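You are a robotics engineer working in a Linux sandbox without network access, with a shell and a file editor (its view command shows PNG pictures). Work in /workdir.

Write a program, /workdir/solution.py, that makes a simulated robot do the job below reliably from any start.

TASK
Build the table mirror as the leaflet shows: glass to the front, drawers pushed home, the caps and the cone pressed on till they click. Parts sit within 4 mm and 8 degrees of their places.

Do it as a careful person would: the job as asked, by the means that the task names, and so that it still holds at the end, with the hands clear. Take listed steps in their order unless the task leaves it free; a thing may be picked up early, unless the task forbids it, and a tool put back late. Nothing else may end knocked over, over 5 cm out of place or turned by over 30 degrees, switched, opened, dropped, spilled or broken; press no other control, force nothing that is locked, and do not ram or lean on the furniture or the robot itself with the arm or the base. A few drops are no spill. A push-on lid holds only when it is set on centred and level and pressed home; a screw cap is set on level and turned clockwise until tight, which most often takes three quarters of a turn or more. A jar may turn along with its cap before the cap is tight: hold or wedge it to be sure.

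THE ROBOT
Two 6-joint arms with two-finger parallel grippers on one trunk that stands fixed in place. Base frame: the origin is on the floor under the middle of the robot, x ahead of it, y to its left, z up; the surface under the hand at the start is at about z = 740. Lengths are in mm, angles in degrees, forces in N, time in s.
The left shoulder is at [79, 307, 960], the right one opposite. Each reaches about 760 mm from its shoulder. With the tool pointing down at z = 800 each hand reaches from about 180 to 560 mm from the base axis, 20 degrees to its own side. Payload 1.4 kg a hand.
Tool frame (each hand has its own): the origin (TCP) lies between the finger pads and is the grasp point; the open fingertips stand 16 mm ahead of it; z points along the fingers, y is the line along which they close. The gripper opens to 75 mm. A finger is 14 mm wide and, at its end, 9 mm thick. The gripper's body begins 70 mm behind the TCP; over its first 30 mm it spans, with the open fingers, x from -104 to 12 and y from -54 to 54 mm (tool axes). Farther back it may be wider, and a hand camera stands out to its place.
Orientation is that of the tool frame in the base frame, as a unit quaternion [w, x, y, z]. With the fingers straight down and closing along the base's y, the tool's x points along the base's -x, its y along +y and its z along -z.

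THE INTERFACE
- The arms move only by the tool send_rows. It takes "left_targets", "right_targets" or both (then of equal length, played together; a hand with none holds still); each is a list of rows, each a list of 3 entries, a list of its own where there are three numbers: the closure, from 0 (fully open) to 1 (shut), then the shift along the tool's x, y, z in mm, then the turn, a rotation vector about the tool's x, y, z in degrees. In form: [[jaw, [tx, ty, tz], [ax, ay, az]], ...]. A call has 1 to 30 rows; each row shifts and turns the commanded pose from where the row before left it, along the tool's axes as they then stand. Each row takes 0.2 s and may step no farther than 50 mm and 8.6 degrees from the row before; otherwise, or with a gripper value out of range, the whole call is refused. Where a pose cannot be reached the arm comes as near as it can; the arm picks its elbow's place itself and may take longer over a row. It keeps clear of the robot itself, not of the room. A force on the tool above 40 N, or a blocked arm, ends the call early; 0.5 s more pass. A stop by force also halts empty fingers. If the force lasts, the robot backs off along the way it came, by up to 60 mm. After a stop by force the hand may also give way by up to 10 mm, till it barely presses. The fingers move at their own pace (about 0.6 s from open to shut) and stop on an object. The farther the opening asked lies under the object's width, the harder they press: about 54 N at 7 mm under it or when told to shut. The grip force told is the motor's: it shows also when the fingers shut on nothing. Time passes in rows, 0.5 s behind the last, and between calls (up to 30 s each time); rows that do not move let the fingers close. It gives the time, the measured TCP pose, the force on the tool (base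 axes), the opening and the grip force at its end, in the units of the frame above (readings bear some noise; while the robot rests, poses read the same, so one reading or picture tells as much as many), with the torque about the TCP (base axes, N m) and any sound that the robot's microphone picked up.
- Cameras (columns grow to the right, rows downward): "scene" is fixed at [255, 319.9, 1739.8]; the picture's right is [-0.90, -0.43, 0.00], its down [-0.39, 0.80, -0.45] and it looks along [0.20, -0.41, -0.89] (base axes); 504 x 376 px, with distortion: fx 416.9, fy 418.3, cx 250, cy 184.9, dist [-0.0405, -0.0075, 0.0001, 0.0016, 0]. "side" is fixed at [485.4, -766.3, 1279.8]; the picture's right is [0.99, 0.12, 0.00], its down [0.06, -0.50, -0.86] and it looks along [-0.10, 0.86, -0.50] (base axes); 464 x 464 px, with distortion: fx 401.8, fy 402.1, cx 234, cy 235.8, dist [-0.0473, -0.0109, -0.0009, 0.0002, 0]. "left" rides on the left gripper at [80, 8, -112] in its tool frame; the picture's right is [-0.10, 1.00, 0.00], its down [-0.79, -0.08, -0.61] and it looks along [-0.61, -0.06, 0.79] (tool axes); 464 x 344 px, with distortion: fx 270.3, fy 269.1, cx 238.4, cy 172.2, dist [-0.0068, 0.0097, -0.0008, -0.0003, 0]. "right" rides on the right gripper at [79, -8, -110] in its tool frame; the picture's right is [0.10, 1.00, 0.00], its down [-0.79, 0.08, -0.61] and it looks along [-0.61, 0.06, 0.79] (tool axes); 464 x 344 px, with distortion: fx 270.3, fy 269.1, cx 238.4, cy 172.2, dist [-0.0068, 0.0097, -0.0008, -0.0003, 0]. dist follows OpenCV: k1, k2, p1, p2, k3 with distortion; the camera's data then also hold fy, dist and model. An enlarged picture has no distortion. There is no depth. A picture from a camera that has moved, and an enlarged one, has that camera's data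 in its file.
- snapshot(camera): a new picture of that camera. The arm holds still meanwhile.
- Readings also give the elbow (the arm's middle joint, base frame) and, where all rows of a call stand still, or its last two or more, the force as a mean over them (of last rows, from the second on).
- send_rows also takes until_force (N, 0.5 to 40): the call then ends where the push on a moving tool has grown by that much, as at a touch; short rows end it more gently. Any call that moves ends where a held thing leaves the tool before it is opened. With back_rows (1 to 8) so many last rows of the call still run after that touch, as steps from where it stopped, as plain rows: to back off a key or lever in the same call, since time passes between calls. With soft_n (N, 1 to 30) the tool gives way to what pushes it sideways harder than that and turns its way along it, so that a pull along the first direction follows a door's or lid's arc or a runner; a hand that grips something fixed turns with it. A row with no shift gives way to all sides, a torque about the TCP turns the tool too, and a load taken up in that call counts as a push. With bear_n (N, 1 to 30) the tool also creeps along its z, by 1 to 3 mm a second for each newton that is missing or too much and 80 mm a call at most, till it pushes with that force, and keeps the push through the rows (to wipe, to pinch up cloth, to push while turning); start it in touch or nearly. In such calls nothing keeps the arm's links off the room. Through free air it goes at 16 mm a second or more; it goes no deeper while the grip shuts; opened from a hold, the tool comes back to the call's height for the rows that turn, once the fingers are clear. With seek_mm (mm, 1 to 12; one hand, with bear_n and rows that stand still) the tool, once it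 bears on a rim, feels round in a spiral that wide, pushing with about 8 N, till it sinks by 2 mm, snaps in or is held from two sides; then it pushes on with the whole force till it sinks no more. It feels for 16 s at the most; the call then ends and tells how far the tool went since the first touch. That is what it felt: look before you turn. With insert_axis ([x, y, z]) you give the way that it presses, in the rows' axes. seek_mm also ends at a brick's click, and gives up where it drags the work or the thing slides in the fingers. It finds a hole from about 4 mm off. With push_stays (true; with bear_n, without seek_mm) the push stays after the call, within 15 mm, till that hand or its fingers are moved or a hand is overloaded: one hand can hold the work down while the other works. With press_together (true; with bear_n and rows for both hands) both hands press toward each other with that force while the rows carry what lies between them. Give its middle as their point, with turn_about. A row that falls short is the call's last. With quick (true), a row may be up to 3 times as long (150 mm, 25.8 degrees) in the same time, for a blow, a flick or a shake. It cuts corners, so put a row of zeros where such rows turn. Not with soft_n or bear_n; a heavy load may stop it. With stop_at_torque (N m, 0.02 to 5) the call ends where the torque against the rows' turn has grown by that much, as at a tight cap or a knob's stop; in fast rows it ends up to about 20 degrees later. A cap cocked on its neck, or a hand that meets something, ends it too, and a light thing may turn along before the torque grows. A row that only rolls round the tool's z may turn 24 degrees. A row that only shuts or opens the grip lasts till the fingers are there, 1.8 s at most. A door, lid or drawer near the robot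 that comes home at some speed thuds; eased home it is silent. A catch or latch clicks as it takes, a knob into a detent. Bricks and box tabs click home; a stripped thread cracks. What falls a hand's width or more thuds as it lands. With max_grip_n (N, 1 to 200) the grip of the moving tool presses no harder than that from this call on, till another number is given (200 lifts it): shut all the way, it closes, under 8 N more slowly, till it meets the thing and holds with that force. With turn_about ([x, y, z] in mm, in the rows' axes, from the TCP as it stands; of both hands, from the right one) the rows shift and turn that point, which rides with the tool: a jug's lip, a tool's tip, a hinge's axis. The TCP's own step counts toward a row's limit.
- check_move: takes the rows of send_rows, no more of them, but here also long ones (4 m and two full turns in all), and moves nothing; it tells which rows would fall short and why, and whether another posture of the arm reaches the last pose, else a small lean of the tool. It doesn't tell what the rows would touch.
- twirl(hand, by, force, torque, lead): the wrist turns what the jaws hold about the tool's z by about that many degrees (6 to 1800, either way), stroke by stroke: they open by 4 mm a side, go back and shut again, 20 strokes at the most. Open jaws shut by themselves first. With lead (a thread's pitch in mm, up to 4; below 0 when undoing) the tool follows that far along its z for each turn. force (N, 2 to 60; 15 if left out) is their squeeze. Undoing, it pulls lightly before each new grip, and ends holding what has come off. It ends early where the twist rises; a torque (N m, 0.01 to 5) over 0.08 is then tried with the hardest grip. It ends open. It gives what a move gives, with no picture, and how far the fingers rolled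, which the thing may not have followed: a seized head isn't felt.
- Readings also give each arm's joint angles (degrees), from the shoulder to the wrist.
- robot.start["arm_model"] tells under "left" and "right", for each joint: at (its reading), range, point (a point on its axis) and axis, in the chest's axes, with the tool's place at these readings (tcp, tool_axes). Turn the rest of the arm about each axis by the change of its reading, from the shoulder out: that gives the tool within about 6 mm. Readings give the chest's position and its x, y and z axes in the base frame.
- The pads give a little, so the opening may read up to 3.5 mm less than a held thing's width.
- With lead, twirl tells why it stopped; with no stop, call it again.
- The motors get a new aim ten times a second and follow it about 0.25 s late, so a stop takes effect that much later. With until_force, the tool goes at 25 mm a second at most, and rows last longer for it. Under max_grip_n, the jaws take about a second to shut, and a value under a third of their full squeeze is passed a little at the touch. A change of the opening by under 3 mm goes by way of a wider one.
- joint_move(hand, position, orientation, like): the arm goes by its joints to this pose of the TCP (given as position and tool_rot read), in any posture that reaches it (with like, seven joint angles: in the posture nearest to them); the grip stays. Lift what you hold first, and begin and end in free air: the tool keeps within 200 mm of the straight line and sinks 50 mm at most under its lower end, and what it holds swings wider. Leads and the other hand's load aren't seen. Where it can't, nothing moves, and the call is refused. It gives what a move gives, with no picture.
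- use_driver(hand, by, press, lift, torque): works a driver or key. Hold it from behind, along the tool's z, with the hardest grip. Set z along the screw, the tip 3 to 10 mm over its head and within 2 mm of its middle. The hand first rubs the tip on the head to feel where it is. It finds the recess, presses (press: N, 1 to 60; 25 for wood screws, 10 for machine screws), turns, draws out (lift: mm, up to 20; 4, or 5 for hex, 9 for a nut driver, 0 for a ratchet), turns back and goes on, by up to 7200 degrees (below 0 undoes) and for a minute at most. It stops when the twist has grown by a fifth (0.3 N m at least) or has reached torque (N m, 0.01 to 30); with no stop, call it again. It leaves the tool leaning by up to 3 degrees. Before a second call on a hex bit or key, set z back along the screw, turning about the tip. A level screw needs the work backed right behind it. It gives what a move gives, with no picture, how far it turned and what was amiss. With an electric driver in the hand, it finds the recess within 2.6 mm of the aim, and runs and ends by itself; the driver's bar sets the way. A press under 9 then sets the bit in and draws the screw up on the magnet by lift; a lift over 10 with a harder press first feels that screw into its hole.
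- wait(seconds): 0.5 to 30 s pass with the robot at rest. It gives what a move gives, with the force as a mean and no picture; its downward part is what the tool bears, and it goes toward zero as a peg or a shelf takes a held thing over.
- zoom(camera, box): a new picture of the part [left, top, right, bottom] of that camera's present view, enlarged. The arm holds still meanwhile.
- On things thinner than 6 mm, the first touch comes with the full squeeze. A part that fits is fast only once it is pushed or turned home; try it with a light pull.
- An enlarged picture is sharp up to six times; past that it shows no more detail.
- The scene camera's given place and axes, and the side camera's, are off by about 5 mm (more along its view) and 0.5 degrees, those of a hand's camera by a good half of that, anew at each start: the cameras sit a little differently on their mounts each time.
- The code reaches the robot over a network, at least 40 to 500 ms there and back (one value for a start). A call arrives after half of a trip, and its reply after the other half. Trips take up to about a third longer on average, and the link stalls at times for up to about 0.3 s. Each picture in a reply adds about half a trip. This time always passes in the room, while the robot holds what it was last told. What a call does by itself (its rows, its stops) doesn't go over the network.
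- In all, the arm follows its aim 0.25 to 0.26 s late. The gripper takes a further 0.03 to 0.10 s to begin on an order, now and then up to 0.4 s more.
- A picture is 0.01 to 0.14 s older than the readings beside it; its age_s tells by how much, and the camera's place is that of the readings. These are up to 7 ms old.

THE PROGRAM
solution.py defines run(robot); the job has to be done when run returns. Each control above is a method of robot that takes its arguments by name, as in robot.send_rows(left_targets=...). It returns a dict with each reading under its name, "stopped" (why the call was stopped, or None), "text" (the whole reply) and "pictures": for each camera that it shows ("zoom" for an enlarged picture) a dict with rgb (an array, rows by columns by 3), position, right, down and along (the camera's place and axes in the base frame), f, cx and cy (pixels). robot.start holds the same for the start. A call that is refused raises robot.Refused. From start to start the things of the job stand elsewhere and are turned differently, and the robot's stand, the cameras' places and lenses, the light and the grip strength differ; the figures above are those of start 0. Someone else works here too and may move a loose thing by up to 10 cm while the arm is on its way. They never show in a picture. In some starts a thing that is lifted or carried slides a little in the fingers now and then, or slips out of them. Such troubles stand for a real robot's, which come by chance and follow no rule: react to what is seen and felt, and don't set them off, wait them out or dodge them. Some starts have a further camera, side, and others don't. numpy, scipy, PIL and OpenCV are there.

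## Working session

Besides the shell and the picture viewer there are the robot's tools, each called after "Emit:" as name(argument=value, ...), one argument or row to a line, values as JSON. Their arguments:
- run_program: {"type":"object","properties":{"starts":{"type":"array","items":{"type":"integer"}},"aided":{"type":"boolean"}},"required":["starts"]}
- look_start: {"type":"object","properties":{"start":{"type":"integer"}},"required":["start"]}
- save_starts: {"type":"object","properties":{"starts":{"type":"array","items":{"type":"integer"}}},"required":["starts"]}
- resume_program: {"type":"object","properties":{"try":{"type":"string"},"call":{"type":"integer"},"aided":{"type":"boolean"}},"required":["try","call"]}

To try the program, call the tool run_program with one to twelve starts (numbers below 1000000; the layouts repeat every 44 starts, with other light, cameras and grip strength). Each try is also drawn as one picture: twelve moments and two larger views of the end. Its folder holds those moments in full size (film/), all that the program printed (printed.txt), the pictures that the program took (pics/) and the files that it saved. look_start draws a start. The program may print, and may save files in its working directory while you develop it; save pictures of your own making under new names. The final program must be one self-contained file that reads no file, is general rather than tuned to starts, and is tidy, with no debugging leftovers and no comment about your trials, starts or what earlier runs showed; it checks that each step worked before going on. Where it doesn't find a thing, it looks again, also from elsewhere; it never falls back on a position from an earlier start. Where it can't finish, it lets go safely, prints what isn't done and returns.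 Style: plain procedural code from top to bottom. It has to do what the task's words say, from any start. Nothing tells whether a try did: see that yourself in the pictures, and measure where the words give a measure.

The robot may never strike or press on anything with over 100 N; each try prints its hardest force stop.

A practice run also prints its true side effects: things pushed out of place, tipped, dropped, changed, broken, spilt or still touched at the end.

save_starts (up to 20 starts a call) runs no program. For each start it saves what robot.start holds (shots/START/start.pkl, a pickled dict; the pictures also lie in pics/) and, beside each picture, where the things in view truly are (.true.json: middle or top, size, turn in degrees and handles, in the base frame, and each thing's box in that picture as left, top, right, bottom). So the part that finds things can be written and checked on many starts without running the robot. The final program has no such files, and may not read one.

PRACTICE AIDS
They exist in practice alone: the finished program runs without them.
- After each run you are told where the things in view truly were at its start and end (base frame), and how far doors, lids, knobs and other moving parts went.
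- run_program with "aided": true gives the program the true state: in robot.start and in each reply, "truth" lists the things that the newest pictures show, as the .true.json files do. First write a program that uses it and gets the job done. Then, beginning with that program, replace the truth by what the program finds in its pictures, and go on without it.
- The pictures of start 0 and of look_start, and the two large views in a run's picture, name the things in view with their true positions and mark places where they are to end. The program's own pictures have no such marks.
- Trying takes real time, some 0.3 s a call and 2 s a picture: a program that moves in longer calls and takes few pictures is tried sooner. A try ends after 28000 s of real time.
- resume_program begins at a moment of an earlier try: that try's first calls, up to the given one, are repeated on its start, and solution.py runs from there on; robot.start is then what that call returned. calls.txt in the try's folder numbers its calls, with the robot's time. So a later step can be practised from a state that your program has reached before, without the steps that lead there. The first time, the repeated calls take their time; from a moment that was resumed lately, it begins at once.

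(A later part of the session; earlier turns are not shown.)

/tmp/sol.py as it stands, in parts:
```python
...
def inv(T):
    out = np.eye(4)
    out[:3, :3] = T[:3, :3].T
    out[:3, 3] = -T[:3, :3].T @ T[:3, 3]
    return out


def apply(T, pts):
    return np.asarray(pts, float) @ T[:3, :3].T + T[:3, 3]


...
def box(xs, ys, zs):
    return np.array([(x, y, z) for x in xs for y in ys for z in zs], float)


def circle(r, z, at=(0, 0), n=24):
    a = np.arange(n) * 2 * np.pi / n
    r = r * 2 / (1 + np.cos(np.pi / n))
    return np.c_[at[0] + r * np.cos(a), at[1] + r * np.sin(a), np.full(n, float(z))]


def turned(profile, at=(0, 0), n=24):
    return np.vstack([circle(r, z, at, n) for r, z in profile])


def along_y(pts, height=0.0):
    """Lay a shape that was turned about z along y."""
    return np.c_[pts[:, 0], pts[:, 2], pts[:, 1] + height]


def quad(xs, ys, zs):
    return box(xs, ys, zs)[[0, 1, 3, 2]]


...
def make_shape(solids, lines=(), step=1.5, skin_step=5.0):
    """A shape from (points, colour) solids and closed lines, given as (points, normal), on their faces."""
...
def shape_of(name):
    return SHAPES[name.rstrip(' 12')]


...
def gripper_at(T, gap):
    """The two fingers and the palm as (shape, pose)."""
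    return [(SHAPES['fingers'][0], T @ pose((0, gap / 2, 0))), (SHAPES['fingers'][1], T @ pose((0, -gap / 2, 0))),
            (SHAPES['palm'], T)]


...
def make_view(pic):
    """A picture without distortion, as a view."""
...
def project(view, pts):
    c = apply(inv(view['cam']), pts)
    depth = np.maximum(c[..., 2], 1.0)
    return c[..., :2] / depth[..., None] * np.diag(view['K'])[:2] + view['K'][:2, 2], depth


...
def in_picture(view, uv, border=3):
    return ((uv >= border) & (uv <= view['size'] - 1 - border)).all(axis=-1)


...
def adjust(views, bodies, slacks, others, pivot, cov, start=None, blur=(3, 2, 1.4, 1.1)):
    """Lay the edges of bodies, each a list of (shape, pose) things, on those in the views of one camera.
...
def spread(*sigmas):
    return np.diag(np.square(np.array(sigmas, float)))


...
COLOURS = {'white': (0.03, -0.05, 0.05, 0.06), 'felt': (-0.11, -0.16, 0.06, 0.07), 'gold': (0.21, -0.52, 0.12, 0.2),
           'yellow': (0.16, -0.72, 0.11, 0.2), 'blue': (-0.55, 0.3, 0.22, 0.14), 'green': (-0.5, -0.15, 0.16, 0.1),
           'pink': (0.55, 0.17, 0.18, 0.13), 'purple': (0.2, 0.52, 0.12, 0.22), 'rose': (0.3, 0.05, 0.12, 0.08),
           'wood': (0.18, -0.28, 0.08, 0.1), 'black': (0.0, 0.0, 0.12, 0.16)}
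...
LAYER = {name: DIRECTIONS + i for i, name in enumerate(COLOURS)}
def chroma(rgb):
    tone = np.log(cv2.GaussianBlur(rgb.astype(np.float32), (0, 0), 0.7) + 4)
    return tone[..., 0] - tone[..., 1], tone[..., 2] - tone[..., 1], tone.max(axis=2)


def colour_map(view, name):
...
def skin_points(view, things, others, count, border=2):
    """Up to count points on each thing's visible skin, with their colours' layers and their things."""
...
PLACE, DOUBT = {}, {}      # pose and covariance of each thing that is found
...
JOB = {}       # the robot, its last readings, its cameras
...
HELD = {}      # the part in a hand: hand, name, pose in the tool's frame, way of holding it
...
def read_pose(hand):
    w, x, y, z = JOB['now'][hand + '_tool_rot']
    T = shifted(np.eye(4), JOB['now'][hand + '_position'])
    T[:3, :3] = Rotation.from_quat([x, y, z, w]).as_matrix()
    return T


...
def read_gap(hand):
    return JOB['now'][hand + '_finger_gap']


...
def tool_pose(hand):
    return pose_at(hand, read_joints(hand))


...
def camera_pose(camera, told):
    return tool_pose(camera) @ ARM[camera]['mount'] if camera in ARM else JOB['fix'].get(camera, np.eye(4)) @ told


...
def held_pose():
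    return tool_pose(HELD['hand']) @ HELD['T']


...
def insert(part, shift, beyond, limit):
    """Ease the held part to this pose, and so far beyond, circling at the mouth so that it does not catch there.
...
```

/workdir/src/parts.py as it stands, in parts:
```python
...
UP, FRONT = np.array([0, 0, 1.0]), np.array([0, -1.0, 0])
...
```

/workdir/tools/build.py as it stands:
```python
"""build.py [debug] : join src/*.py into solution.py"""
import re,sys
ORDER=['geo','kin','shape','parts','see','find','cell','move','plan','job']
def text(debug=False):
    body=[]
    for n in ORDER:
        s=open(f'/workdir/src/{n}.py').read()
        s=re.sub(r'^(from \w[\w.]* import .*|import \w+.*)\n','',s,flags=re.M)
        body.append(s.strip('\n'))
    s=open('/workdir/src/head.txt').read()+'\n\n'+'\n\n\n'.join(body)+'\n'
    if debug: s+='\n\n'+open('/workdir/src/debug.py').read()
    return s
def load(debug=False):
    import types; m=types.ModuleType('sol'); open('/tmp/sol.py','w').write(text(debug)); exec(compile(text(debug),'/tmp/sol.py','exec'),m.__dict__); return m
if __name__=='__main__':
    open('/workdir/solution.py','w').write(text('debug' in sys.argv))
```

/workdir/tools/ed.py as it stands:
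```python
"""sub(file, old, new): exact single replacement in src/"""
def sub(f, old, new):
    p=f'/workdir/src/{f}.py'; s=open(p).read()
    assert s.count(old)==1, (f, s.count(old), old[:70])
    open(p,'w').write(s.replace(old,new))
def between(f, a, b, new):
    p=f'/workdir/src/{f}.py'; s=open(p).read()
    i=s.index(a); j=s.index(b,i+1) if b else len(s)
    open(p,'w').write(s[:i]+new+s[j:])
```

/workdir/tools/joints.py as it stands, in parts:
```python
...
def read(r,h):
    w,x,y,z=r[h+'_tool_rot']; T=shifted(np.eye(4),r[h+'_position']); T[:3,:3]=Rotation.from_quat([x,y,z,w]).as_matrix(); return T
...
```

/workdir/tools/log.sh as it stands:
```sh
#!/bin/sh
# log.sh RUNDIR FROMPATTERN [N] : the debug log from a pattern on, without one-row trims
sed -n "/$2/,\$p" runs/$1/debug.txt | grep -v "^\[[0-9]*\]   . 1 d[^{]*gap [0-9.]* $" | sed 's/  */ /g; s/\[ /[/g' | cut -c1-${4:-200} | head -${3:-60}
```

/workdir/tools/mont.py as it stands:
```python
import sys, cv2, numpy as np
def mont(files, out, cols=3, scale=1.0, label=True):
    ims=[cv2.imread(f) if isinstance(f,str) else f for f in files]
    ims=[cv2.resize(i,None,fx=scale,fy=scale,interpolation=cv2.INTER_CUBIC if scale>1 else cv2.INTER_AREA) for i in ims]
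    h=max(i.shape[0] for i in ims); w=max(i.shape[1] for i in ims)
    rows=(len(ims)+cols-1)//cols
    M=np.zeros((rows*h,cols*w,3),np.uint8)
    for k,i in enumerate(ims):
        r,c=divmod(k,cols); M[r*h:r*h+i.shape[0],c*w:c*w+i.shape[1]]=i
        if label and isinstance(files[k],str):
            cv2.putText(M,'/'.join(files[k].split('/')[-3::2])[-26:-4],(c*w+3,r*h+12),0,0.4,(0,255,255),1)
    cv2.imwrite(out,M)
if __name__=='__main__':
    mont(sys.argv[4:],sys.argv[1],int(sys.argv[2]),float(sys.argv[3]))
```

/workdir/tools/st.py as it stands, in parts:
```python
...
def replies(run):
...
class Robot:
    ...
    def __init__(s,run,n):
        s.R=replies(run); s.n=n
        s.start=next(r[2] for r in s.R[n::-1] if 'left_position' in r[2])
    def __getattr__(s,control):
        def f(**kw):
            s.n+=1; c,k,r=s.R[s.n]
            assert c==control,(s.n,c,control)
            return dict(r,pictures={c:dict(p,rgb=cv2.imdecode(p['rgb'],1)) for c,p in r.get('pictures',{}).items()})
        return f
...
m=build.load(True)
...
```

View /workdir/v/a.png

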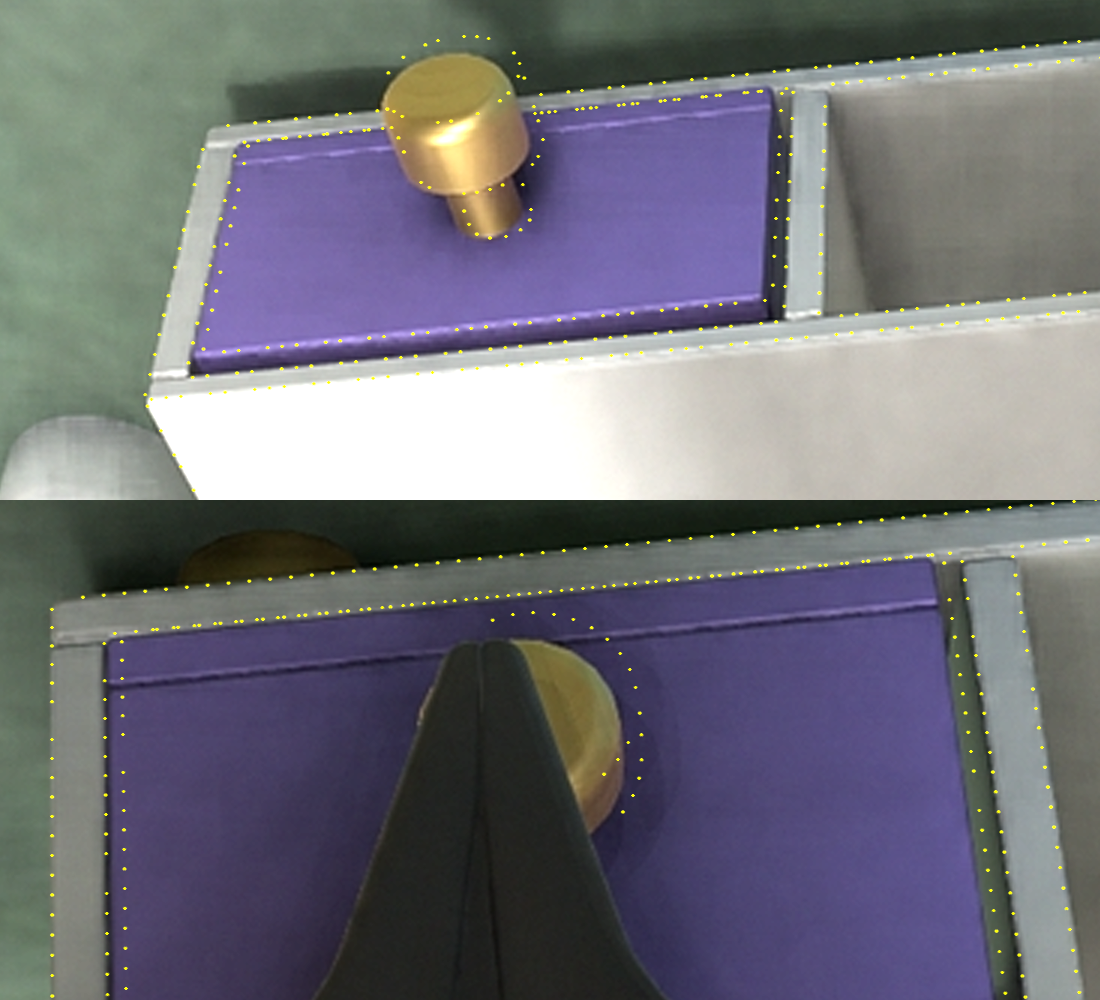

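```bash
cd /workdir && cat > tools/views.py <<'EOF'
"""collect(run): (call, hand, name, views, PLACE, held things, screens) for each look of a run, from the recorded states"""
from st import *
import re
def states(run):
    out={}
    with open(f'/workdir/runs/{run}/states.pkl','rb') as f:
        try:
            while True:
                s=pickle.load(f); out[s[0]]=s
        except EOFError: pass
    return out
def collect(run):
    S=states(run); R=replies(run); out=[]
    for line in open(f'/workdir/runs/{run}/debug.txt'):
        g=re.match(r'\[(\d+)\] LOOK (.) (.*?) (found|hidden|gone|unclear)',line)
        if not g or int(g[1]) not in S: continue
        n=int(g[1]); hand={'l':'left','r':'right'}[g[2]]
        for store,saved in zip((m.JOB,m.ARM,m.HELD,m.SEATED,m.PLACE,m.DOUBT,m.DONE),S[n][1:]): store.clear(); store.update(saved)
        m.JOB['now']=next(r[2] for r in R[n::-1] if 'left_position' in r[2])
        views=[]
        for c,k,r in R[n-(R[n][0]=='zoom'):n+1]:
            p=list(r['pictures'].values())[0]; v=m.make_view(dict(p,rgb=cv2.imdecode(p['rgb'],1)))
            v['cam']=m.camera_pose(hand,v['told']); v.update(cast=m.JOB['lens'].get(hand,(0,0)),shaded=True); views.append(v)
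        T=m.tool_pose(hand); P=dict(m.PLACE)
        if m.HELD.get('hand')==hand: P[m.HELD['name']]=T@m.HELD['T']
        out.append(dict(n=n,hand=hand,name=g[3],verdict=g[4],views=views,P=P,held=m.HELD.get('name'),seated=list(m.SEATED),fingers=[p+(1.2,) for p in m.gripper_at(T,m.read_gap(hand))]))
    return out
def others(L,name): return L['fingers']+[(m.shape_of(n),T,0.0) for n,T in L['P'].items() if n not in (name,'board')]
EOF
cat > /tmp/a.py <<'EOF'
import sys; sys.path.insert(0,'/workdir/tools')
from views import *
np.set_printoptions(precision=2,suppress=True)
D={}
for run in ('018_start0','018_start5'):
  for L in collect(run):
    if L['verdict']!='found': continue
    for name in {L['name'],L['held'],*L['seated']}&set(L['P']):
        v=L['views'][-1]
        pts,layer,_=m.skin_points(v,[(m.shape_of(name),L['P'][name])],others(L,name),300)
        u,w=np.round(m.project(v,pts)[0]).astype(int).T
        a,b,l=m.chroma(v['rgb'])
        for c,k in m.LAYER.items():
            s=layer==k
            if s.sum()>10: D.setdefault((c,run[-1]),[]).append(np.c_[a[w,u]-v['cast'][0],b[w,u]-v['cast'][1],l[w,u],m.colour_map(v,c)[w,u]][s])
for (c,r),x in sorted(D.items()):
    x=np.vstack(x); print(c,r,m.COLOURS[c],len(x),'like',x[:,3].mean().round(2))
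    for lo,hi in ((0,3),(3,3.5),(3.5,4),(4,4.5),(4.5,6)):
        y=x[(x[:,2]>lo)&(x[:,2]<=hi)]
        if len(y)>0.04*len(x): print('    ',lo,round(len(y)/len(x),2),np.percentile(y[:,0],(15,50,85)),np.percentile(y[:,1],(15,50,85)),y[:,3].mean().round(2))
EOF
OMP_NUM_THREADS=1 python3 /tmp/a.py;  python3 tools/mont.py v/a.png 1 1.2 runs/018_start0/dbg/0185.jpg runs/018_start0/dbg/0170.jpg
```

```text
blue 0 (-0.55, 0.3, 0.22, 0.14) 1269 like 0.76
     3 0.05 [-0.83 -0.74 -0.47] [0.32 0.39 0.47] 0.52
     3.5 0.16 [-0.84 -0.62 -0.29] [0.1  0.32 0.38] 0.6
     4 0.45 [-0.69 -0.5  -0.28] [0.18 0.26 0.35] 0.77
     4.5 0.32 [-0.54 -0.46 -0.35] [0.21 0.26 0.29] 0.9
blue 5 (-0.55, 0.3, 0.22, 0.14) 2526 like 0.67
     3 0.11 [-0.83 -0.71 -0.53] [0.31 0.37 0.46] 0.56
     3.5 0.22 [-0.84 -0.68 -0.43] [0.2  0.3  0.36] 0.72
     4 0.43 [-0.64 -0.48 -0.31] [0.13 0.22 0.29] 0.71
     4.5 0.2 [-0.52 -0.41 -0.26] [0.13 0.22 0.27] 0.69
gold 0 (0.21, -0.52, 0.12, 0.2) 460 like 0.8
     3.5 0.05 [-0.15  0.26  0.33] [-0.91 -0.73 -0.22] 0.1
     4 0.28 [0.   0.23 0.28] [-0.67 -0.57 -0.23] 0.6
     4.5 0.66 [0.17 0.22 0.24] [-0.58 -0.54 -0.42] 0.95
gold 5 (0.21, -0.52, 0.12, 0.2) 552 like 0.79
     3.5 0.05 [-0.09  0.05  0.27] [-0.45 -0.31 -0.15] 0.34
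     4 0.21 [0.07 0.25 0.36] [-0.67 -0.52 -0.28] 0.61
     4.5 0.73 [0.1  0.2  0.24] [-0.6  -0.53 -0.4 ] 0.88
green 0 (-0.5, -0.15, 0.16, 0.1) 1191 like 0.57
     3 0.06 [-0.91 -0.82 -0.69] [-0.38 -0.33 -0.28] 0.09
     3.5 0.39 [-0.79 -0.69 -0.56] [-0.33 -0.29 -0.24] 0.27
     4 0.42 [-0.54 -0.5  -0.36] [-0.27 -0.21 -0.18] 0.81
     4.5 0.13 [-0.51 -0.49 -0.38] [-0.2  -0.19 -0.16] 0.94
pink 5 (0.55, 0.17, 0.18, 0.13) 2696 like 0.67
     3 0.08 [0.78 0.92 1.04] [0.12 0.2  0.28] 0.16
     3.5 0.38 [0.59 0.72 0.94] [0.1  0.17 0.25] 0.59
     4 0.38 [0.41 0.55 0.64] [0.06 0.12 0.18] 0.82
     4.5 0.16 [0.33 0.41 0.52] [0.04 0.09 0.15] 0.72
purple 0 (0.2, 0.52, 0.12, 0.22) 1662 like 0.95
     3.5 0.31 [0.18 0.23 0.26] [0.44 0.53 0.61] 0.95
     4 0.43 [0.13 0.18 0.21] [0.36 0.43 0.49] 0.94
     4.5 0.24 [0.14 0.17 0.19] [0.38 0.43 0.47] 0.96
purple 5 (0.2, 0.52, 0.12, 0.22) 7453 like 0.77
     3 0.06 [0.21 0.3  0.38] [0.42 0.63 0.78] 0.58
     3.5 0.27 [0.18 0.26 0.35] [0.38 0.54 0.71] 0.76
     4 0.42 [0.12 0.16 0.23] [0.31 0.38 0.49] 0.85
     4.5 0.25 [0.11 0.14 0.18] [0.24 0.3  0.37] 0.71
white 0 (0.03, -0.05, 0.05, 0.06) 2718 like 0.89
     4 0.19 [-0.03  0.03  0.06] [-0.11 -0.08 -0.05] 0.77
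     4.5 0.75 [0.04 0.04 0.05] [-0.05 -0.05 -0.04] 0.98
white 5 (0.03, -0.05, 0.05, 0.06) 2464 like 0.87
     4 0.28 [0.05 0.06 0.24] [-0.09 -0.08 -0.  ] 0.76
     4.5 0.7 [0.04 0.04 0.06] [-0.08 -0.05 -0.01] 0.93
```

View /workdir/v/a.png

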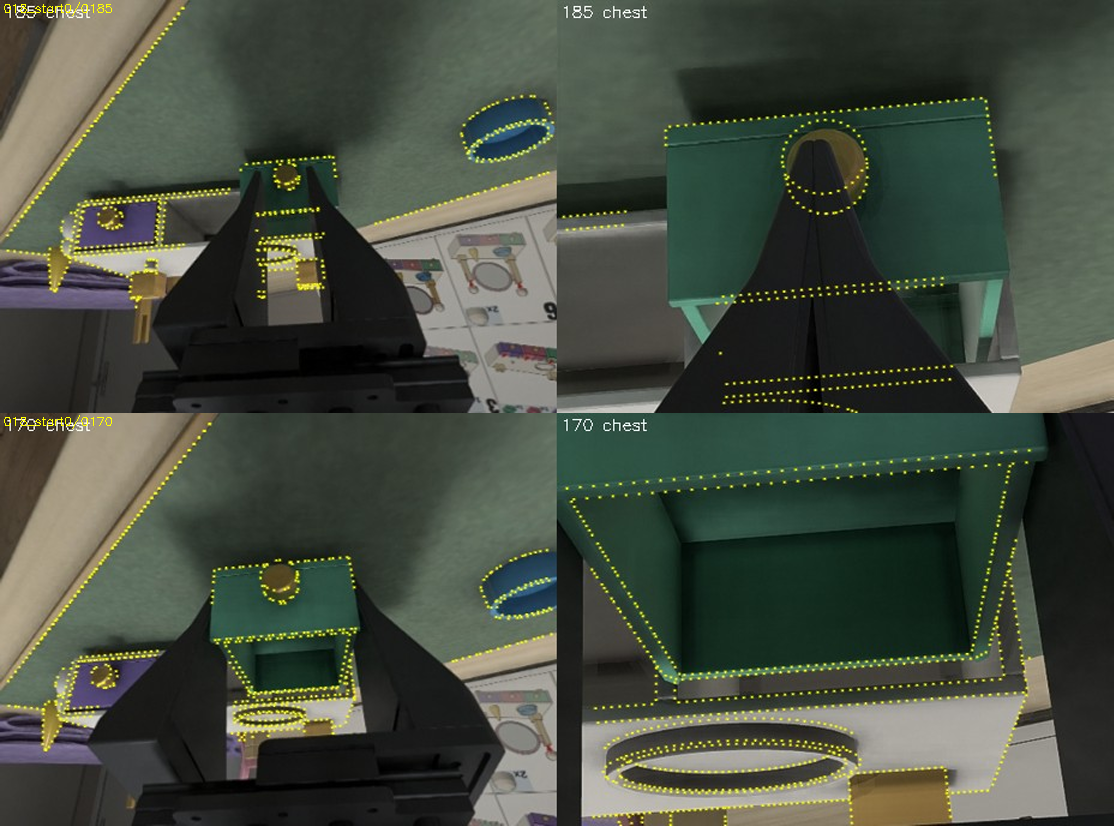

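```bash
cd /workdir && python3 - <<'EOF'
import sys; sys.path.insert(0,'tools')
from ed import sub, between
between('see','def chroma(','def colour_map(','''def chroma(rgb):
    """log(red / green), log(blue / green) and the light; in the dark the cameras overstate the first two."""
    tone = np.log(cv2.GaussianBlur(rgb.astype(np.float32), (0, 0), 0.7) + 4)
    light = tone.max(axis=2)
    boost = 1 + 0.45 * np.clip(4.3 - light, 0, 1.3)
    return (tone[..., 0] - tone[..., 1]) / boost, (tone[..., 2] - tone[..., 1]) / boost, light


''')
sub('see',"'green': (-0.5, -0.15, 0.16, 0.1)","'green': (-0.5, -0.18, 0.16, 0.11)")
sub('see',"'pink': (0.55, 0.17, 0.18, 0.13), 'purple': (0.2, 0.52, 0.12, 0.22)","'pink': (0.52, 0.14, 0.2, 0.13), 'purple': (0.19, 0.46, 0.12, 0.22)")
sub('see',"'blue': (-0.55, 0.3, 0.22, 0.14)","'blue': (-0.52, 0.28, 0.22, 0.14)")
EOF
cat > /tmp/a.py <<'EOF'
import sys; sys.path.insert(0,'/workdir/tools')
from views import *
from parts import *
np.set_printoptions(precision=2,suppress=True)
P=dict(tip=13.5,head=7.0,kr=6.5,sr=3.2,kz=17,L=91,th=31,fh=34,ft=3,wall=26,back=3,seam=3.3,tw=28.9,ch=2.5,cw=26.8,cl=4)
def shape(p):
    tray = np.vstack([box((-p['tw'], p['tw']), (p['ft'], p['L']-p['cl']), (0, p['th'])), box((-p['cw'],p['cw']), (p['L'],), (p['ch'], p['th']))])
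    return m.make_shape([(box((-29, 29), (0, p['ft']), (0, p['fh'])), 'pink'), (tray, 'pink'),
                       (along_y(turned([(p['kr'], -p['tip']), (p['kr'], -p['head'])], n=16), p['kz']), 'gold'),
                       (along_y(turned([(p['sr'], -p['head']), (p['sr'], 0)], n=12), p['kz']), 'gold')],
                      [(quad((-p['wall'], p['wall']), (p['ft']+.3, p['L'] - p['back']), (p['th'],)), UP),(np.array([(-29,0,p['seam']),(29,0,p['seam'])]),FRONT)], skin_step=40)
cases=[]
for run in ('018_start0','018_start5'):
  for L in collect(run):
    if L['verdict']!='found' or L['n']==185: continue
    for name in {L['name'],L['held']}&set(L['P']):
        if 'drawer' in name: cases.append([L,name,L['P'][name],others(L,name)])
    for name in L['seated']:
        if L['n'] in (116,153,182): cases.append([L,name,L['P'][name],others(L,name)])
cases=[c for c in cases if not c[0]['held']]+[c for c in cases if c[0]['held']][::3]
print(len(cases))
def score(p,keep=False):
    sh=shape(p); tot=am=0
    for c in cases:
        L,name,T,o=c
        f=m.adjust(L['views'][-1:],[[(sh,T)]],[m.spread(2,2,2,1,1,1)],o,T[:3,3],m.EXACT,None,(2,1.4,1.1) if keep else (1.4,1.1))
        if keep: c[2]=f['moves'][1]@T
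        tot+=f['share']@f['amount']; am+=f['amount'].sum()
    return tot/am
for it in range(2):
    print('score',score(P,True))
    for k in P:
        ds=np.array([-1.2,-0.6,0,0.6,1.2])*(1 if it==0 else .5)
        s=np.array([score(dict(P,**{k:P[k]+d})) for d in ds])
        P[k]=round(P[k]+ds[s.argmax()],2); print(k,P[k],(s-s[2])*100)
print(P)
EOF
OMP_NUM_THREADS=1 timeout 560 python3 /tmp/a.py
```

```text
Traceback (most recent call last):
  File "/tmp/a.py", line 3, in <module>
    from parts import *
ModuleNotFoundError: No module named 'parts'
```

```bash
cd /workdir && sh tools/log.sh 018_start5 "BRING pink" 1000 150 | grep -v "^\[[0-9]*\] [lr] [0-9]* d" | grep -v "chest moved \[" | sed 's/fix \[[^]]*\]//; s/slid \[[^]]*\]//' | head -125
```

```text
[52] BRING pink drawer t=115
[52] TAKE pink drawer left pitch 6 w 58 cost 4.0 t=115
[55] LOOK l pink drawer found  m 831/992 0.59(0.78,0.65,171)
[55] pink drawer moved MUCH [-2.1 -0.1 0.4 0.3 -0.4 -0.2] inchest [-244.7 -10.5 -2.4] r[0.1 -1.4 0.1] err [-0.6 -1.1 0.6] ttilt 0
[57] LOOK l pink drawer found  m 457/550 0.46(0.74,0.46,213)
[57] pink drawer moved [-0. 0.2 -0.2 0.1 0.3 -0. ] inchest [-245. -10.6 -2.4] r[-0.2 -1.3 0.1] err [-0.8 -1.1 0.5] ttilt 0
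[60] LINE_UP t=130
[63] LOOK l chest found  m 482/635 0.56(0.57,0.98,16) 0.62(0.80,0.68,439) 0.63(0.81,0.68,437)
[63] held pink drawer  inchest [-1.5 -152.8 68.6] r[-0.3 1.1 -1.1] err [-1.9 -2.3 1.4] ttilt 2
[66] LOOK l chest hidden  m 353/420 0.20(0.67,0.00,3) 0.64(0.78,0.74,410) 0.60(0.72,0.77,408)
[66] held pink drawer  inchest [-1.6 -153.5 17.4] r[-0. 0.5 -0.3] err [-1.1 -2.9 1.4] ttilt 1
[69] LOOK l chest hidden  m 357/428 0.26(0.85,0.00,4) 0.62(0.77,0.72,408) 0.62(0.77,0.72,407)
[69] held pink drawer  inchest [0.4 -145.3 14.1] r[0. -0.1 0.6] err [-1.6 -2.8 1.1] ttilt 1
[70] lag [-0. 0.5 0. ]
[71] lag [0.5 -0.5 0.3]
[72] lag [0.1 0.8 -0.3]
[73] lag [1.7 10.5 -1.2]
[73] STUCK pink drawer []
[74] LINE_UP t=176
[77] LOOK l chest hidden  m 512/656 0.53(0.55,0.95,6) 0.61(0.80,0.66,441) 0.61(0.80,0.66,438)
[77] held pink drawer  inchest [-0.9 -155.8 70.5] r[0.2 -0. 0.3] err [-1.6 -0.3 1.6] ttilt 1
[77] TROUBLE the place for the pink drawer is not where it was
[77] RECOVER t=181
[79] SURVEY t=186
[85] STOCK missing [] chest est [428.6 37. 784.6] y-92.4 t0.4 true [432.0, 37.0, 785.0] y-92.0 t0
[85] NEXT_STEP t=197
[85] SET_CHEST t=197
[85] NEXT_STEP t=201
[85] BRING pink drawer t=201
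[85] LINE_UP t=201
[88] LOOK l chest hidden  m 477/639 0.61(0.61,1.00,8) 0.62(0.81,0.67,441) 0.62(0.81,0.67,441)
[88] held pink drawer  inchest [-1.7 -156. 71.5] r[-0.1 -0.3 0.4] err [-1.6 -2.2 0.7] ttilt 0
[88] TROUBLE the place for the pink drawer is not where it was
[88] RECOVER t=216
[90] SURVEY t=223
[96] STOCK missing [] chest est [428.6 37. 784.7] y-92.4 t0.4 true [432.0, 37.0, 785.0] y-92.0 t0
[96] NEXT_STEP t=234
[96] SET_CHEST t=234
[96] NEXT_STEP t=237
[96] BRING pink drawer t=238
[96] LINE_UP t=238
[99] LOOK l chest found  m 482/638 0.51(0.51,0.99,10) 0.63(0.82,0.68,440) 0.63(0.82,0.68,441)
[99] held pink drawer  inchest [-1.1 -154.9 70. ] r[-0.3 0. 0.2] err [-1.4 -1.1 1.1] ttilt 0
[102] LOOK l chest hidden  m 348/417 0.17(0.55,0.00,5) 0.64(0.78,0.76,407) 0.65(0.78,0.75,404)
[102] held pink drawer  inchest [2.1 -152.7 15.4] r[-0.4 0. 0.2] err [-0.3 -2.1 1.4] ttilt 0
[105] LOOK l chest hidden  m 354/422 0.22(0.75,0.00,4) 0.65(0.79,0.76,409) 0.60(0.72,0.75,412)
[105] held pink drawer  inchest [0.4 -145.3 15.3] r[0.2 -0.1 -0.3] err [-1.5 -1.8 0.7] ttilt 1
[106] lag [1. 1.2 -0.7]
[107] lag [0.1 1.3 -0.3]
[108] lag [-0.3 0.6 -0.7]
[109] lag [1.7 10.5 -1.6]
[109] STUCK pink drawer []
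[110] LINE_UP t=284
[113] LOOK l chest hidden  m 473/618 0.84(0.86,0.98,6) 0.64(0.81,0.70,441) 0.61(0.80,0.66,441)
[113] held pink drawer  inchest [-2.7 -154.4 69.4] r[-0. -0. 0.3] err [-1.1 -0.6 0.8] ttilt 1
[113] TROUBLE the place for the pink drawer is not where it was
[113] RECOVER t=290
[115] SURVEY t=294
[121] STOCK missing [] chest est [429.7 37.4 784.6] y-93.0 t0.3 true [433.0, 37.0, 785.0] y-93.0 t0
[121] NEXT_STEP t=306
[121] SET_CHEST t=306
[121] NEXT_STEP t=309
[121] BRING pink drawer t=309
[121] LINE_UP t=309
[124] LOOK l chest found  m 470/633 0.59(0.61,0.95,14) 0.61(0.81,0.65,439) 0.61(0.81,0.65,439)
[124] held pink drawer  inchest [-1.3 -154.1 70.8] r[0.2 -0.1 -0.1] err [-1.7 -2.2 1.6] ttilt 0
[127] LOOK l chest hidden  m 344/420 0.00(0.00,0.00,0) 0.65(0.79,0.74,408) 0.64(0.77,0.77,408)
[127] held pink drawer  inchest [0.6 -152.4 15.9] r[-0. -0.1 0. ] err [-0.8 -1.8 1.6] ttilt 0
[130] LOOK l chest hidden  m 351/422 0.23(0.76,0.00,5) 0.65(0.78,0.76,409) 0.65(0.78,0.76,410)
[130] held pink drawer  inchest [0.7 -145.8 15.3] r[0. -0.1 -0. ] err [-1.4 -1.3 1. ] ttilt 1
[131] lag [1. 0.3 -0.8]
[132] lag [0.8 -0.3 -0.9]
[133] lag [1.1 0.9 -1.1]
[134] lag [2.8 9.1 -1.6]
[134] STUCK pink drawer []
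[135] LINE_UP t=353
[138] LOOK l chest found  m 473/645 0.56(0.57,0.99,9) 0.63(0.80,0.69,437) 0.62(0.79,0.69,438)
[138] held pink drawer  inchest [-1.7 -154.3 69.4] r[0. -0. -0.7] err [-2.6 1.5 2.1] ttilt 0
[141] LOOK l chest hidden  m 353/427 0.00(0.00,0.00,0) 0.65(0.78,0.77,408) 0.65(0.78,0.77,407)
[141] held pink drawer  inchest [-0.3 -151.6 16.4] r[0.2 0.1 0.2] err [-2.6 1.8 1.3] ttilt 1
[144] LOOK l chest hidden  m 354/430 0.12(0.41,0.00,5) 0.65(0.78,0.76,409) 0.64(0.76,0.76,413)
[144] held pink drawer  inchest [-1.7 -145.4 14.7] r[0.3 0.1 0.4] err [-3. 2. 1.6] ttilt 1
[147] LOOK l chest hidden  m 341/421 0.12(0.39,0.00,8) 0.65(0.78,0.76,409) 0.65(0.78,0.76,410)
[147] held pink drawer  inchest [0.3 -143.6 14.8] r[-0. -0.3 -0.1] err [-2.6 1.8 1.4] ttilt 1
[148] lag [2.2 3.6 -0.4]
[148] STUCK pink drawer []
[149] LINE_UP t=390
[152] LOOK l chest found  m 500/655 0.59(0.61,0.94,12) 0.62(0.80,0.66,438) 0.64(0.81,0.70,438)
[152] chest moved MUCH [3.6 0.9 0.2 0.1 -0.1 -2.2] est [430.6 37.6 784.5] y-94.3 t0.3 true [435.0, 38.0, 785.0] y-94.0 t0
[152] held pink drawer  inchest [7. -158.8 70.1] r[-0.1 -0.3 2.1] err [-1.4 -2.2 1.6] ttilt 0
[155] LOOK l chest hidden  m 337/424 0.47(0.71,0.51,7) 0.66(0.78,0.79,409) 0.67(0.79,0.79,409)
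[155] held pink drawer  inchest [5.7 -152.1 16.4] r[0.5 -0.1 0.3] err [-2. -2. 1.3] ttilt 1
[158] LOOK l chest hidden  m 300/362 0.25(0.84,0.00,6) 0.63(0.77,0.74,408) 0.63(0.77,0.74,408)
[158] held pink drawer  inchest [4.7 -144.4 14.5] r[0.1 0.3 0.1] err [-1.1 -2.1 1.1] ttilt 1
[161] LOOK l chest hidden  m 321/391 0.22(0.74,0.00,6) 0.66(0.78,0.77,409) 0.65(0.78,0.77,411)
[161] held pink drawer  inchest [2.9 -145. 15.4] r[-0. -0. 0.2] err [-1.1 -2.5 0.9] ttilt 1
[162] lag [0.8 3. -0.5]
[163] lag [0.7 2. 0.2]
[164] lag [0.7 1.2 0.2]
[165] lag [2.2 10.6 -1.1]
[165] STUCK pink drawer []
[166] LINE_UP t=439
[169] LOOK l chest found  m 466/628 0.65(0.66,0.99,13) 0.64(0.80,0.71,436) 0.63(0.80,0.71,437)
[169] held pink drawer  inchest [1.6 -155.4 69. ] r[-0.1 -0. 0.6] err [-1.7 -2.5 1.5] ttilt 0
[172] LOOK l chest hidden  m 335/404 0.00(0.00,0.00,0) 0.67(0.78,0.80,410) 0.68(0.79,0.80,411)
[172] held pink drawer  inchest [1. -152.8 19. ] r[-0.1 -0.1 0.3] err [-1.9 -3.1 1.5] ttilt 0
[175] LOOK l chest hidden  m 316/378 0.00(0.00,0.00,0) 0.66(0.77,0.80,407) 0.66(0.77,0.80,408)
[175] held pink drawer  inchest [-0.7 -146.7 14.3] r[0.4 -0.1 -0.2] err [-1.8 -2.1 1.2] ttilt 1
[176] lag [-0.9 -0.6 1. ]
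[177] lag [-0.6 0. 0.3]
[178] lag [-0.3 0. 0.7]
[179] lag [1.5 11.2 -0.9]
[179] STUCK pink drawer []
[180] LINE_UP t=485
[183] LOOK l chest found  m 460/624 0.77(0.80,0.95,10) 0.64(0.80,0.70,437) 0.64(0.81,0.70,436)
[183] held pink drawer  inchest [2.3 -156.5 70.1] r[-0.1 -0.4 1.1] err [-1.3 -2.5 1.3] ttilt 0
[186] LOOK l chest hidden  m 323/395 0.24(0.80,0.00,16) 0.67(0.79,0.79,412) 0.67(0.78,0.79,411)
[186] held pink drawer  inchest [1.8 -152.1 19.7] r[0.2 -0.1 0.3] err [-0.8 -2.4 1.1] ttilt 1
[189] LOOK l chest hidden  m 294/361 0.24(0.80,0.00,18) 0.67(0.77,0.81,410) 0.67(0.78,0.81,409)
[189] held pink drawer  inchest [0.9 -144.6 15.7] r[0.2 0.1 -0.1] err [-0.7 -1.8 1.1] ttilt 1
[190] lag [-0.3 -0.3 -0.4]
[191] lag [-0.7 1. -0.4]
[192] lag [-0.4 1. -0.1]
[193] lag [2.6 8.1 -1.1]
[193] WENT_IN pink drawer []
```

```bash
cd /workdir && sed -i "s#^from parts import \*#sys.path.insert(0,'/workdir/src')\nfrom parts import *#" /tmp/a.py && cp /tmp/a.py /tmp/fitdrawer.py && (OMP_NUM_THREADS=1 python3 /tmp/fitdrawer.py > /tmp/fitdrawer.txt 2>&1 &) ; cat > /tmp/b.py <<'EOF'
import sys; sys.path.insert(0,'/workdir/tools')
from st import *
import glob
ims=[]
for s in range(20):
    S=pickle.load(open(f'/workdir/shots/{s}/start.pkl','rb'))
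    if 'side' not in S['pictures']: continue
    v=m.make_view(S['pictures']['side']); m.JOB['now']=S
    T=m.read_pose('right'); uv=m.project(v,m.apply(T,(-30,0,-50)))[0]
    if not m.in_picture(v,uv,45): continue
    im=cv2.resize(v['rgb'][...,::-1],None,fx=4,fy=4,interpolation=cv2.INTER_CUBIC).copy()
    im=(255*(im/255)**0.55).astype(np.uint8)
    for sh,X in m.gripper_at(T,75)[:2]:
        for p in m.project(v,m.apply(X,sh['corners']))[0]: cv2.circle(im,tuple(int(x) for x in (p+.5)*4),2,(0,255,255),-1)
    u,w=(uv*4).astype(int); im=np.pad(im,((260,260),(260,260),(0,0)))
    ims.append(im[w+20:w+500,u+20:u+500])
print(len(ims)); cv2.imwrite('/workdir/v/a.png',np.hstack(ims[:3]))
EOF
OMP_NUM_THREADS=1 python3 /tmp/b.py
```

```text
17
```

View /workdir/v/a.png

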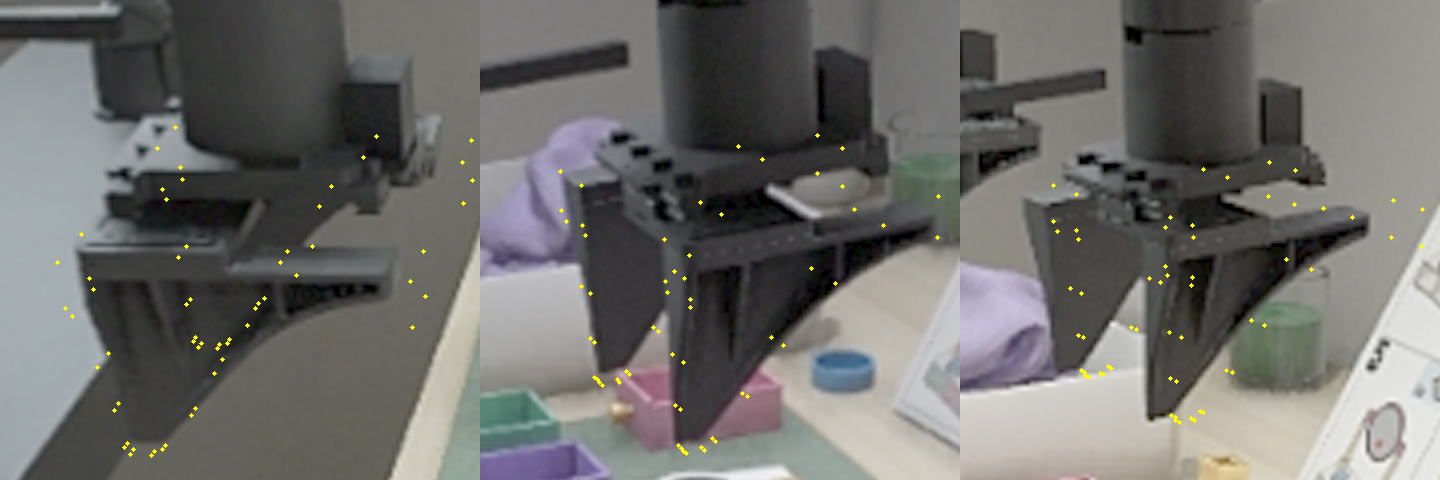

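```bash
cd /workdir && cat > /tmp/b.py <<'EOF'
import sys; sys.path.insert(0,'/workdir/tools')
from views import *
for run in ('018_start0','018_start5'):
    lines=open(f'/workdir/runs/{run}/debug.txt').read().split('\n')
    for i,l in enumerate(lines):
        g=re.match(r'\[(\d+)\] (STUCK|WENT_IN) (\w+)',l)
        if g:
            n=int(g[1]); at(run,n); T=m.tool_pose(m.HELD['hand']); C=m.PLACE['chest']
            h=m.inv(C)@m.held_pose()
            e=m.apply(m.inv(T)@C,(h[0,3],-50,52.3))
            print(run,n,g[2],g[3],'pitch',m.HELD['way']['pitch'],'out',(-50-h[1,3]).round(1),'edge in tool',e[[0,2]],'hull x',round(-6.9-95*(12-e[2])/66,1),lines[i-1].split('lag')[-1])
EOF
OMP_NUM_THREADS=1 python3 /tmp/b.py; cat /tmp/fitdrawer.txt
```

```text
018_start0 111 WENT_IN purple pitch 24 out 40.9 edge in tool [-35.8  -6.5] hull x -33.5  [0.8 4.5 1.2]
018_start0 177 WENT_IN green pitch 24 out 39.7 edge in tool [-35.2  -5.6] hull x -32.2  [0.  3.6 0.7]
018_start5 73 STUCK pink pitch 6 out 47.2 edge in tool [-42.4 -13.5] hull x -43.6  [ 1.7 10.5 -1.2]
018_start5 109 STUCK pink pitch 6 out 47.2 edge in tool [-42.4 -13. ] hull x -43.0  [ 1.7 10.5 -1.6]
018_start5 134 STUCK pink pitch 6 out 45.9 edge in tool [-41.  -13.3] hull x -43.3  [ 2.8  9.1 -1.6]
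018_start5 148 STUCK pink pitch 6 out 86.8 edge in tool [-82.8  -8.9] hull x -37.0  [ 2.2  3.6 -0.4]
018_start5 165 STUCK pink pitch 6 out 47.3 edge in tool [-42.5 -13.7] hull x -43.9  [ 2.2 10.6 -1.1]
018_start5 179 STUCK pink pitch 6 out 48.0 edge in tool [-43.  -14.2] hull x -44.6  [ 1.5 11.2 -0.9]
018_start5 193 WENT_IN pink pitch 6 out 44.8 edge in tool [-40.  -12.3] hull x -41.9  [ 2.6  8.1 -1.1]
018_start5 261 STUCK purple pitch 0 out 51.1 edge in tool [-45.7 -17.4] hull x -49.2  [ 1.1 14.  -2.2]
018_start5 278 STUCK purple pitch 0 out 49.1 edge in tool [-43.8 -17. ] hull x -48.6  [ 1.  12.2 -2.4]
018_start5 295 STUCK purple pitch 0 out 49.3 edge in tool [-43.8 -15.8] hull x -47.0  [ 1.1 12.2 -3.9]
018_start5 307 STUCK purple pitch 0 out 77.8 edge in tool [-72.7 -19.7] hull x -52.5  [ 1.9  9.7 -0.8]
018_start5 324 STUCK purple pitch 0 out 48.0 edge in tool [-42.7 -15.8] hull x -46.9  [ 1.1 11.  -2.3]
018_start5 336 STUCK purple pitch 0 out 80.0 edge in tool [-74.3 -21.6] hull x -55.3  [ 1.7 11.7 -1.3]
018_start5 357 STUCK purple pitch 0 out 91.1 edge in tool [-86.6 -19.2] hull x -51.8  [ 1.6  7.7 -0.7]
018_start5 374 STUCK purple pitch 0 out 91.3 edge in tool [-86.3 -19.4] hull x -52.0  [ 2.6  7.5 -1.5]
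018_start5 388 STUCK purple pitch 0 out 90.5 edge in tool [-85.9 -19.4] hull x -52.1  [ 2.2  7.  -0.4]
018_start5 399 STUCK purple pitch 0 out 89.1 edge in tool [-84.7 -19.3] hull x -52.0  [1.6 5.7 0. ]
018_start5 413 STUCK purple pitch 0 out 49.3 edge in tool [-43.8 -15.5] hull x -46.5  [ 1.3 12.2 -3. ]
018_start5 428 STUCK purple pitch 0 out 79.6 edge in tool [-74.  -21.4] hull x -55.0  [ 2.  11.3 -1.5]
```

```bash
sleep 100; cat /tmp/fitdrawer.txt
```

```text
33
score 0.8655628455231159
tip 12.9 [ 0.14  0.64  0.   -1.21 -1.68]
head 7.0 [-0.85 -0.05  0.   -1.17 -2.03]
kr 6.5 [-4.92 -2.86  0.   -2.25 -5.01]
sr 3.2 [-0.7  -0.57  0.   -0.07 -1.45]
kz 17.0 [-3.23 -1.63  0.   -0.01 -2.  ]
L 89.8 [ 0.31  0.26  0.   -0.16 -0.41]
th 31.0 [-4.55 -3.17  0.   -0.05 -0.64]
fh 34.0 [-2.39 -0.05  0.   -1.88 -7.24]
ft 3.0 [-3.34 -0.48  0.   -1.7  -5.72]
wall 26.0 [ -9.55  -6.42   0.    -3.9  -10.31]
back 3.0 [-1.04 -0.29  0.   -0.46 -1.11]
seam 3.3 [-1.24 -0.05  0.   -0.26 -0.71]
tw 28.9 [-19.29  -5.95   0.    -6.49 -17.95]
ch 3.1 [0.   0.   0.   0.03 0.03]
cw 28.0 [-0.26 -0.18  0.    0.06  0.26]
cl 3.4 [ 0.02  0.07  0.    0.05 -0.05]
score 0.8788999662694268
tip 12.9 [-0.59 -0.15  0.   -0.14 -0.65]
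head 6.7 [-0.11  0.14  0.   -0.44 -1.12]
kr 6.5 [-2.5  -0.62  0.   -0.99 -2.93]
sr 3.5 [-0.75 -0.48  0.    0.17 -0.12]
kz 17.0 [-1.29 -0.38  0.   -0.12 -0.83]
L 89.8 [-0.1  -0.03  0.   -0.15 -0.26]
th 31.3 [-1.91 -0.25  0.    0.04 -0.09]
fh 34.0 [-1.   -0.01  0.   -0.33 -1.32]
ft 3.0 [-1.3  -0.24  0.   -0.15 -1.3 ]
wall 26.0 [-6.41 -2.62  0.   -0.63 -3.95]
back 3.0 [-0.28 -0.04  0.   -0.06 -0.36]
seam 3.0 [-0.04  0.17  0.   -0.25 -0.29]
tw 28.9 [-5.78 -1.32  0.   -2.35 -6.81]
ch 2.5 [0. 0. 0. 0. 0.]
cw 28.3 [-0.2  -0.09  0.    0.03 -0.14]
cl 3.1 [ 0.    0.07  0.   -0.05 -0.05]
{'tip': np.float64(12.9), 'head': np.float64(6.7), 'kr': np.float64(6.5), 'sr': np.float64(3.5), 'kz': np.float64(17.0), 'L': np.float64(89.8), 'th': np.float64(31.3), 'fh': np.float64(34.0), 'ft': np.float64(3.0), 'wall': np.float64(26.0), 'back': np.float64(3.0), 'seam': np.float64(3.0), 'tw': np.float64(28.9), 'ch': np.float64(2.5), 'cw': np.float64(28.3), 'cl': np.float64(3.1)}
```

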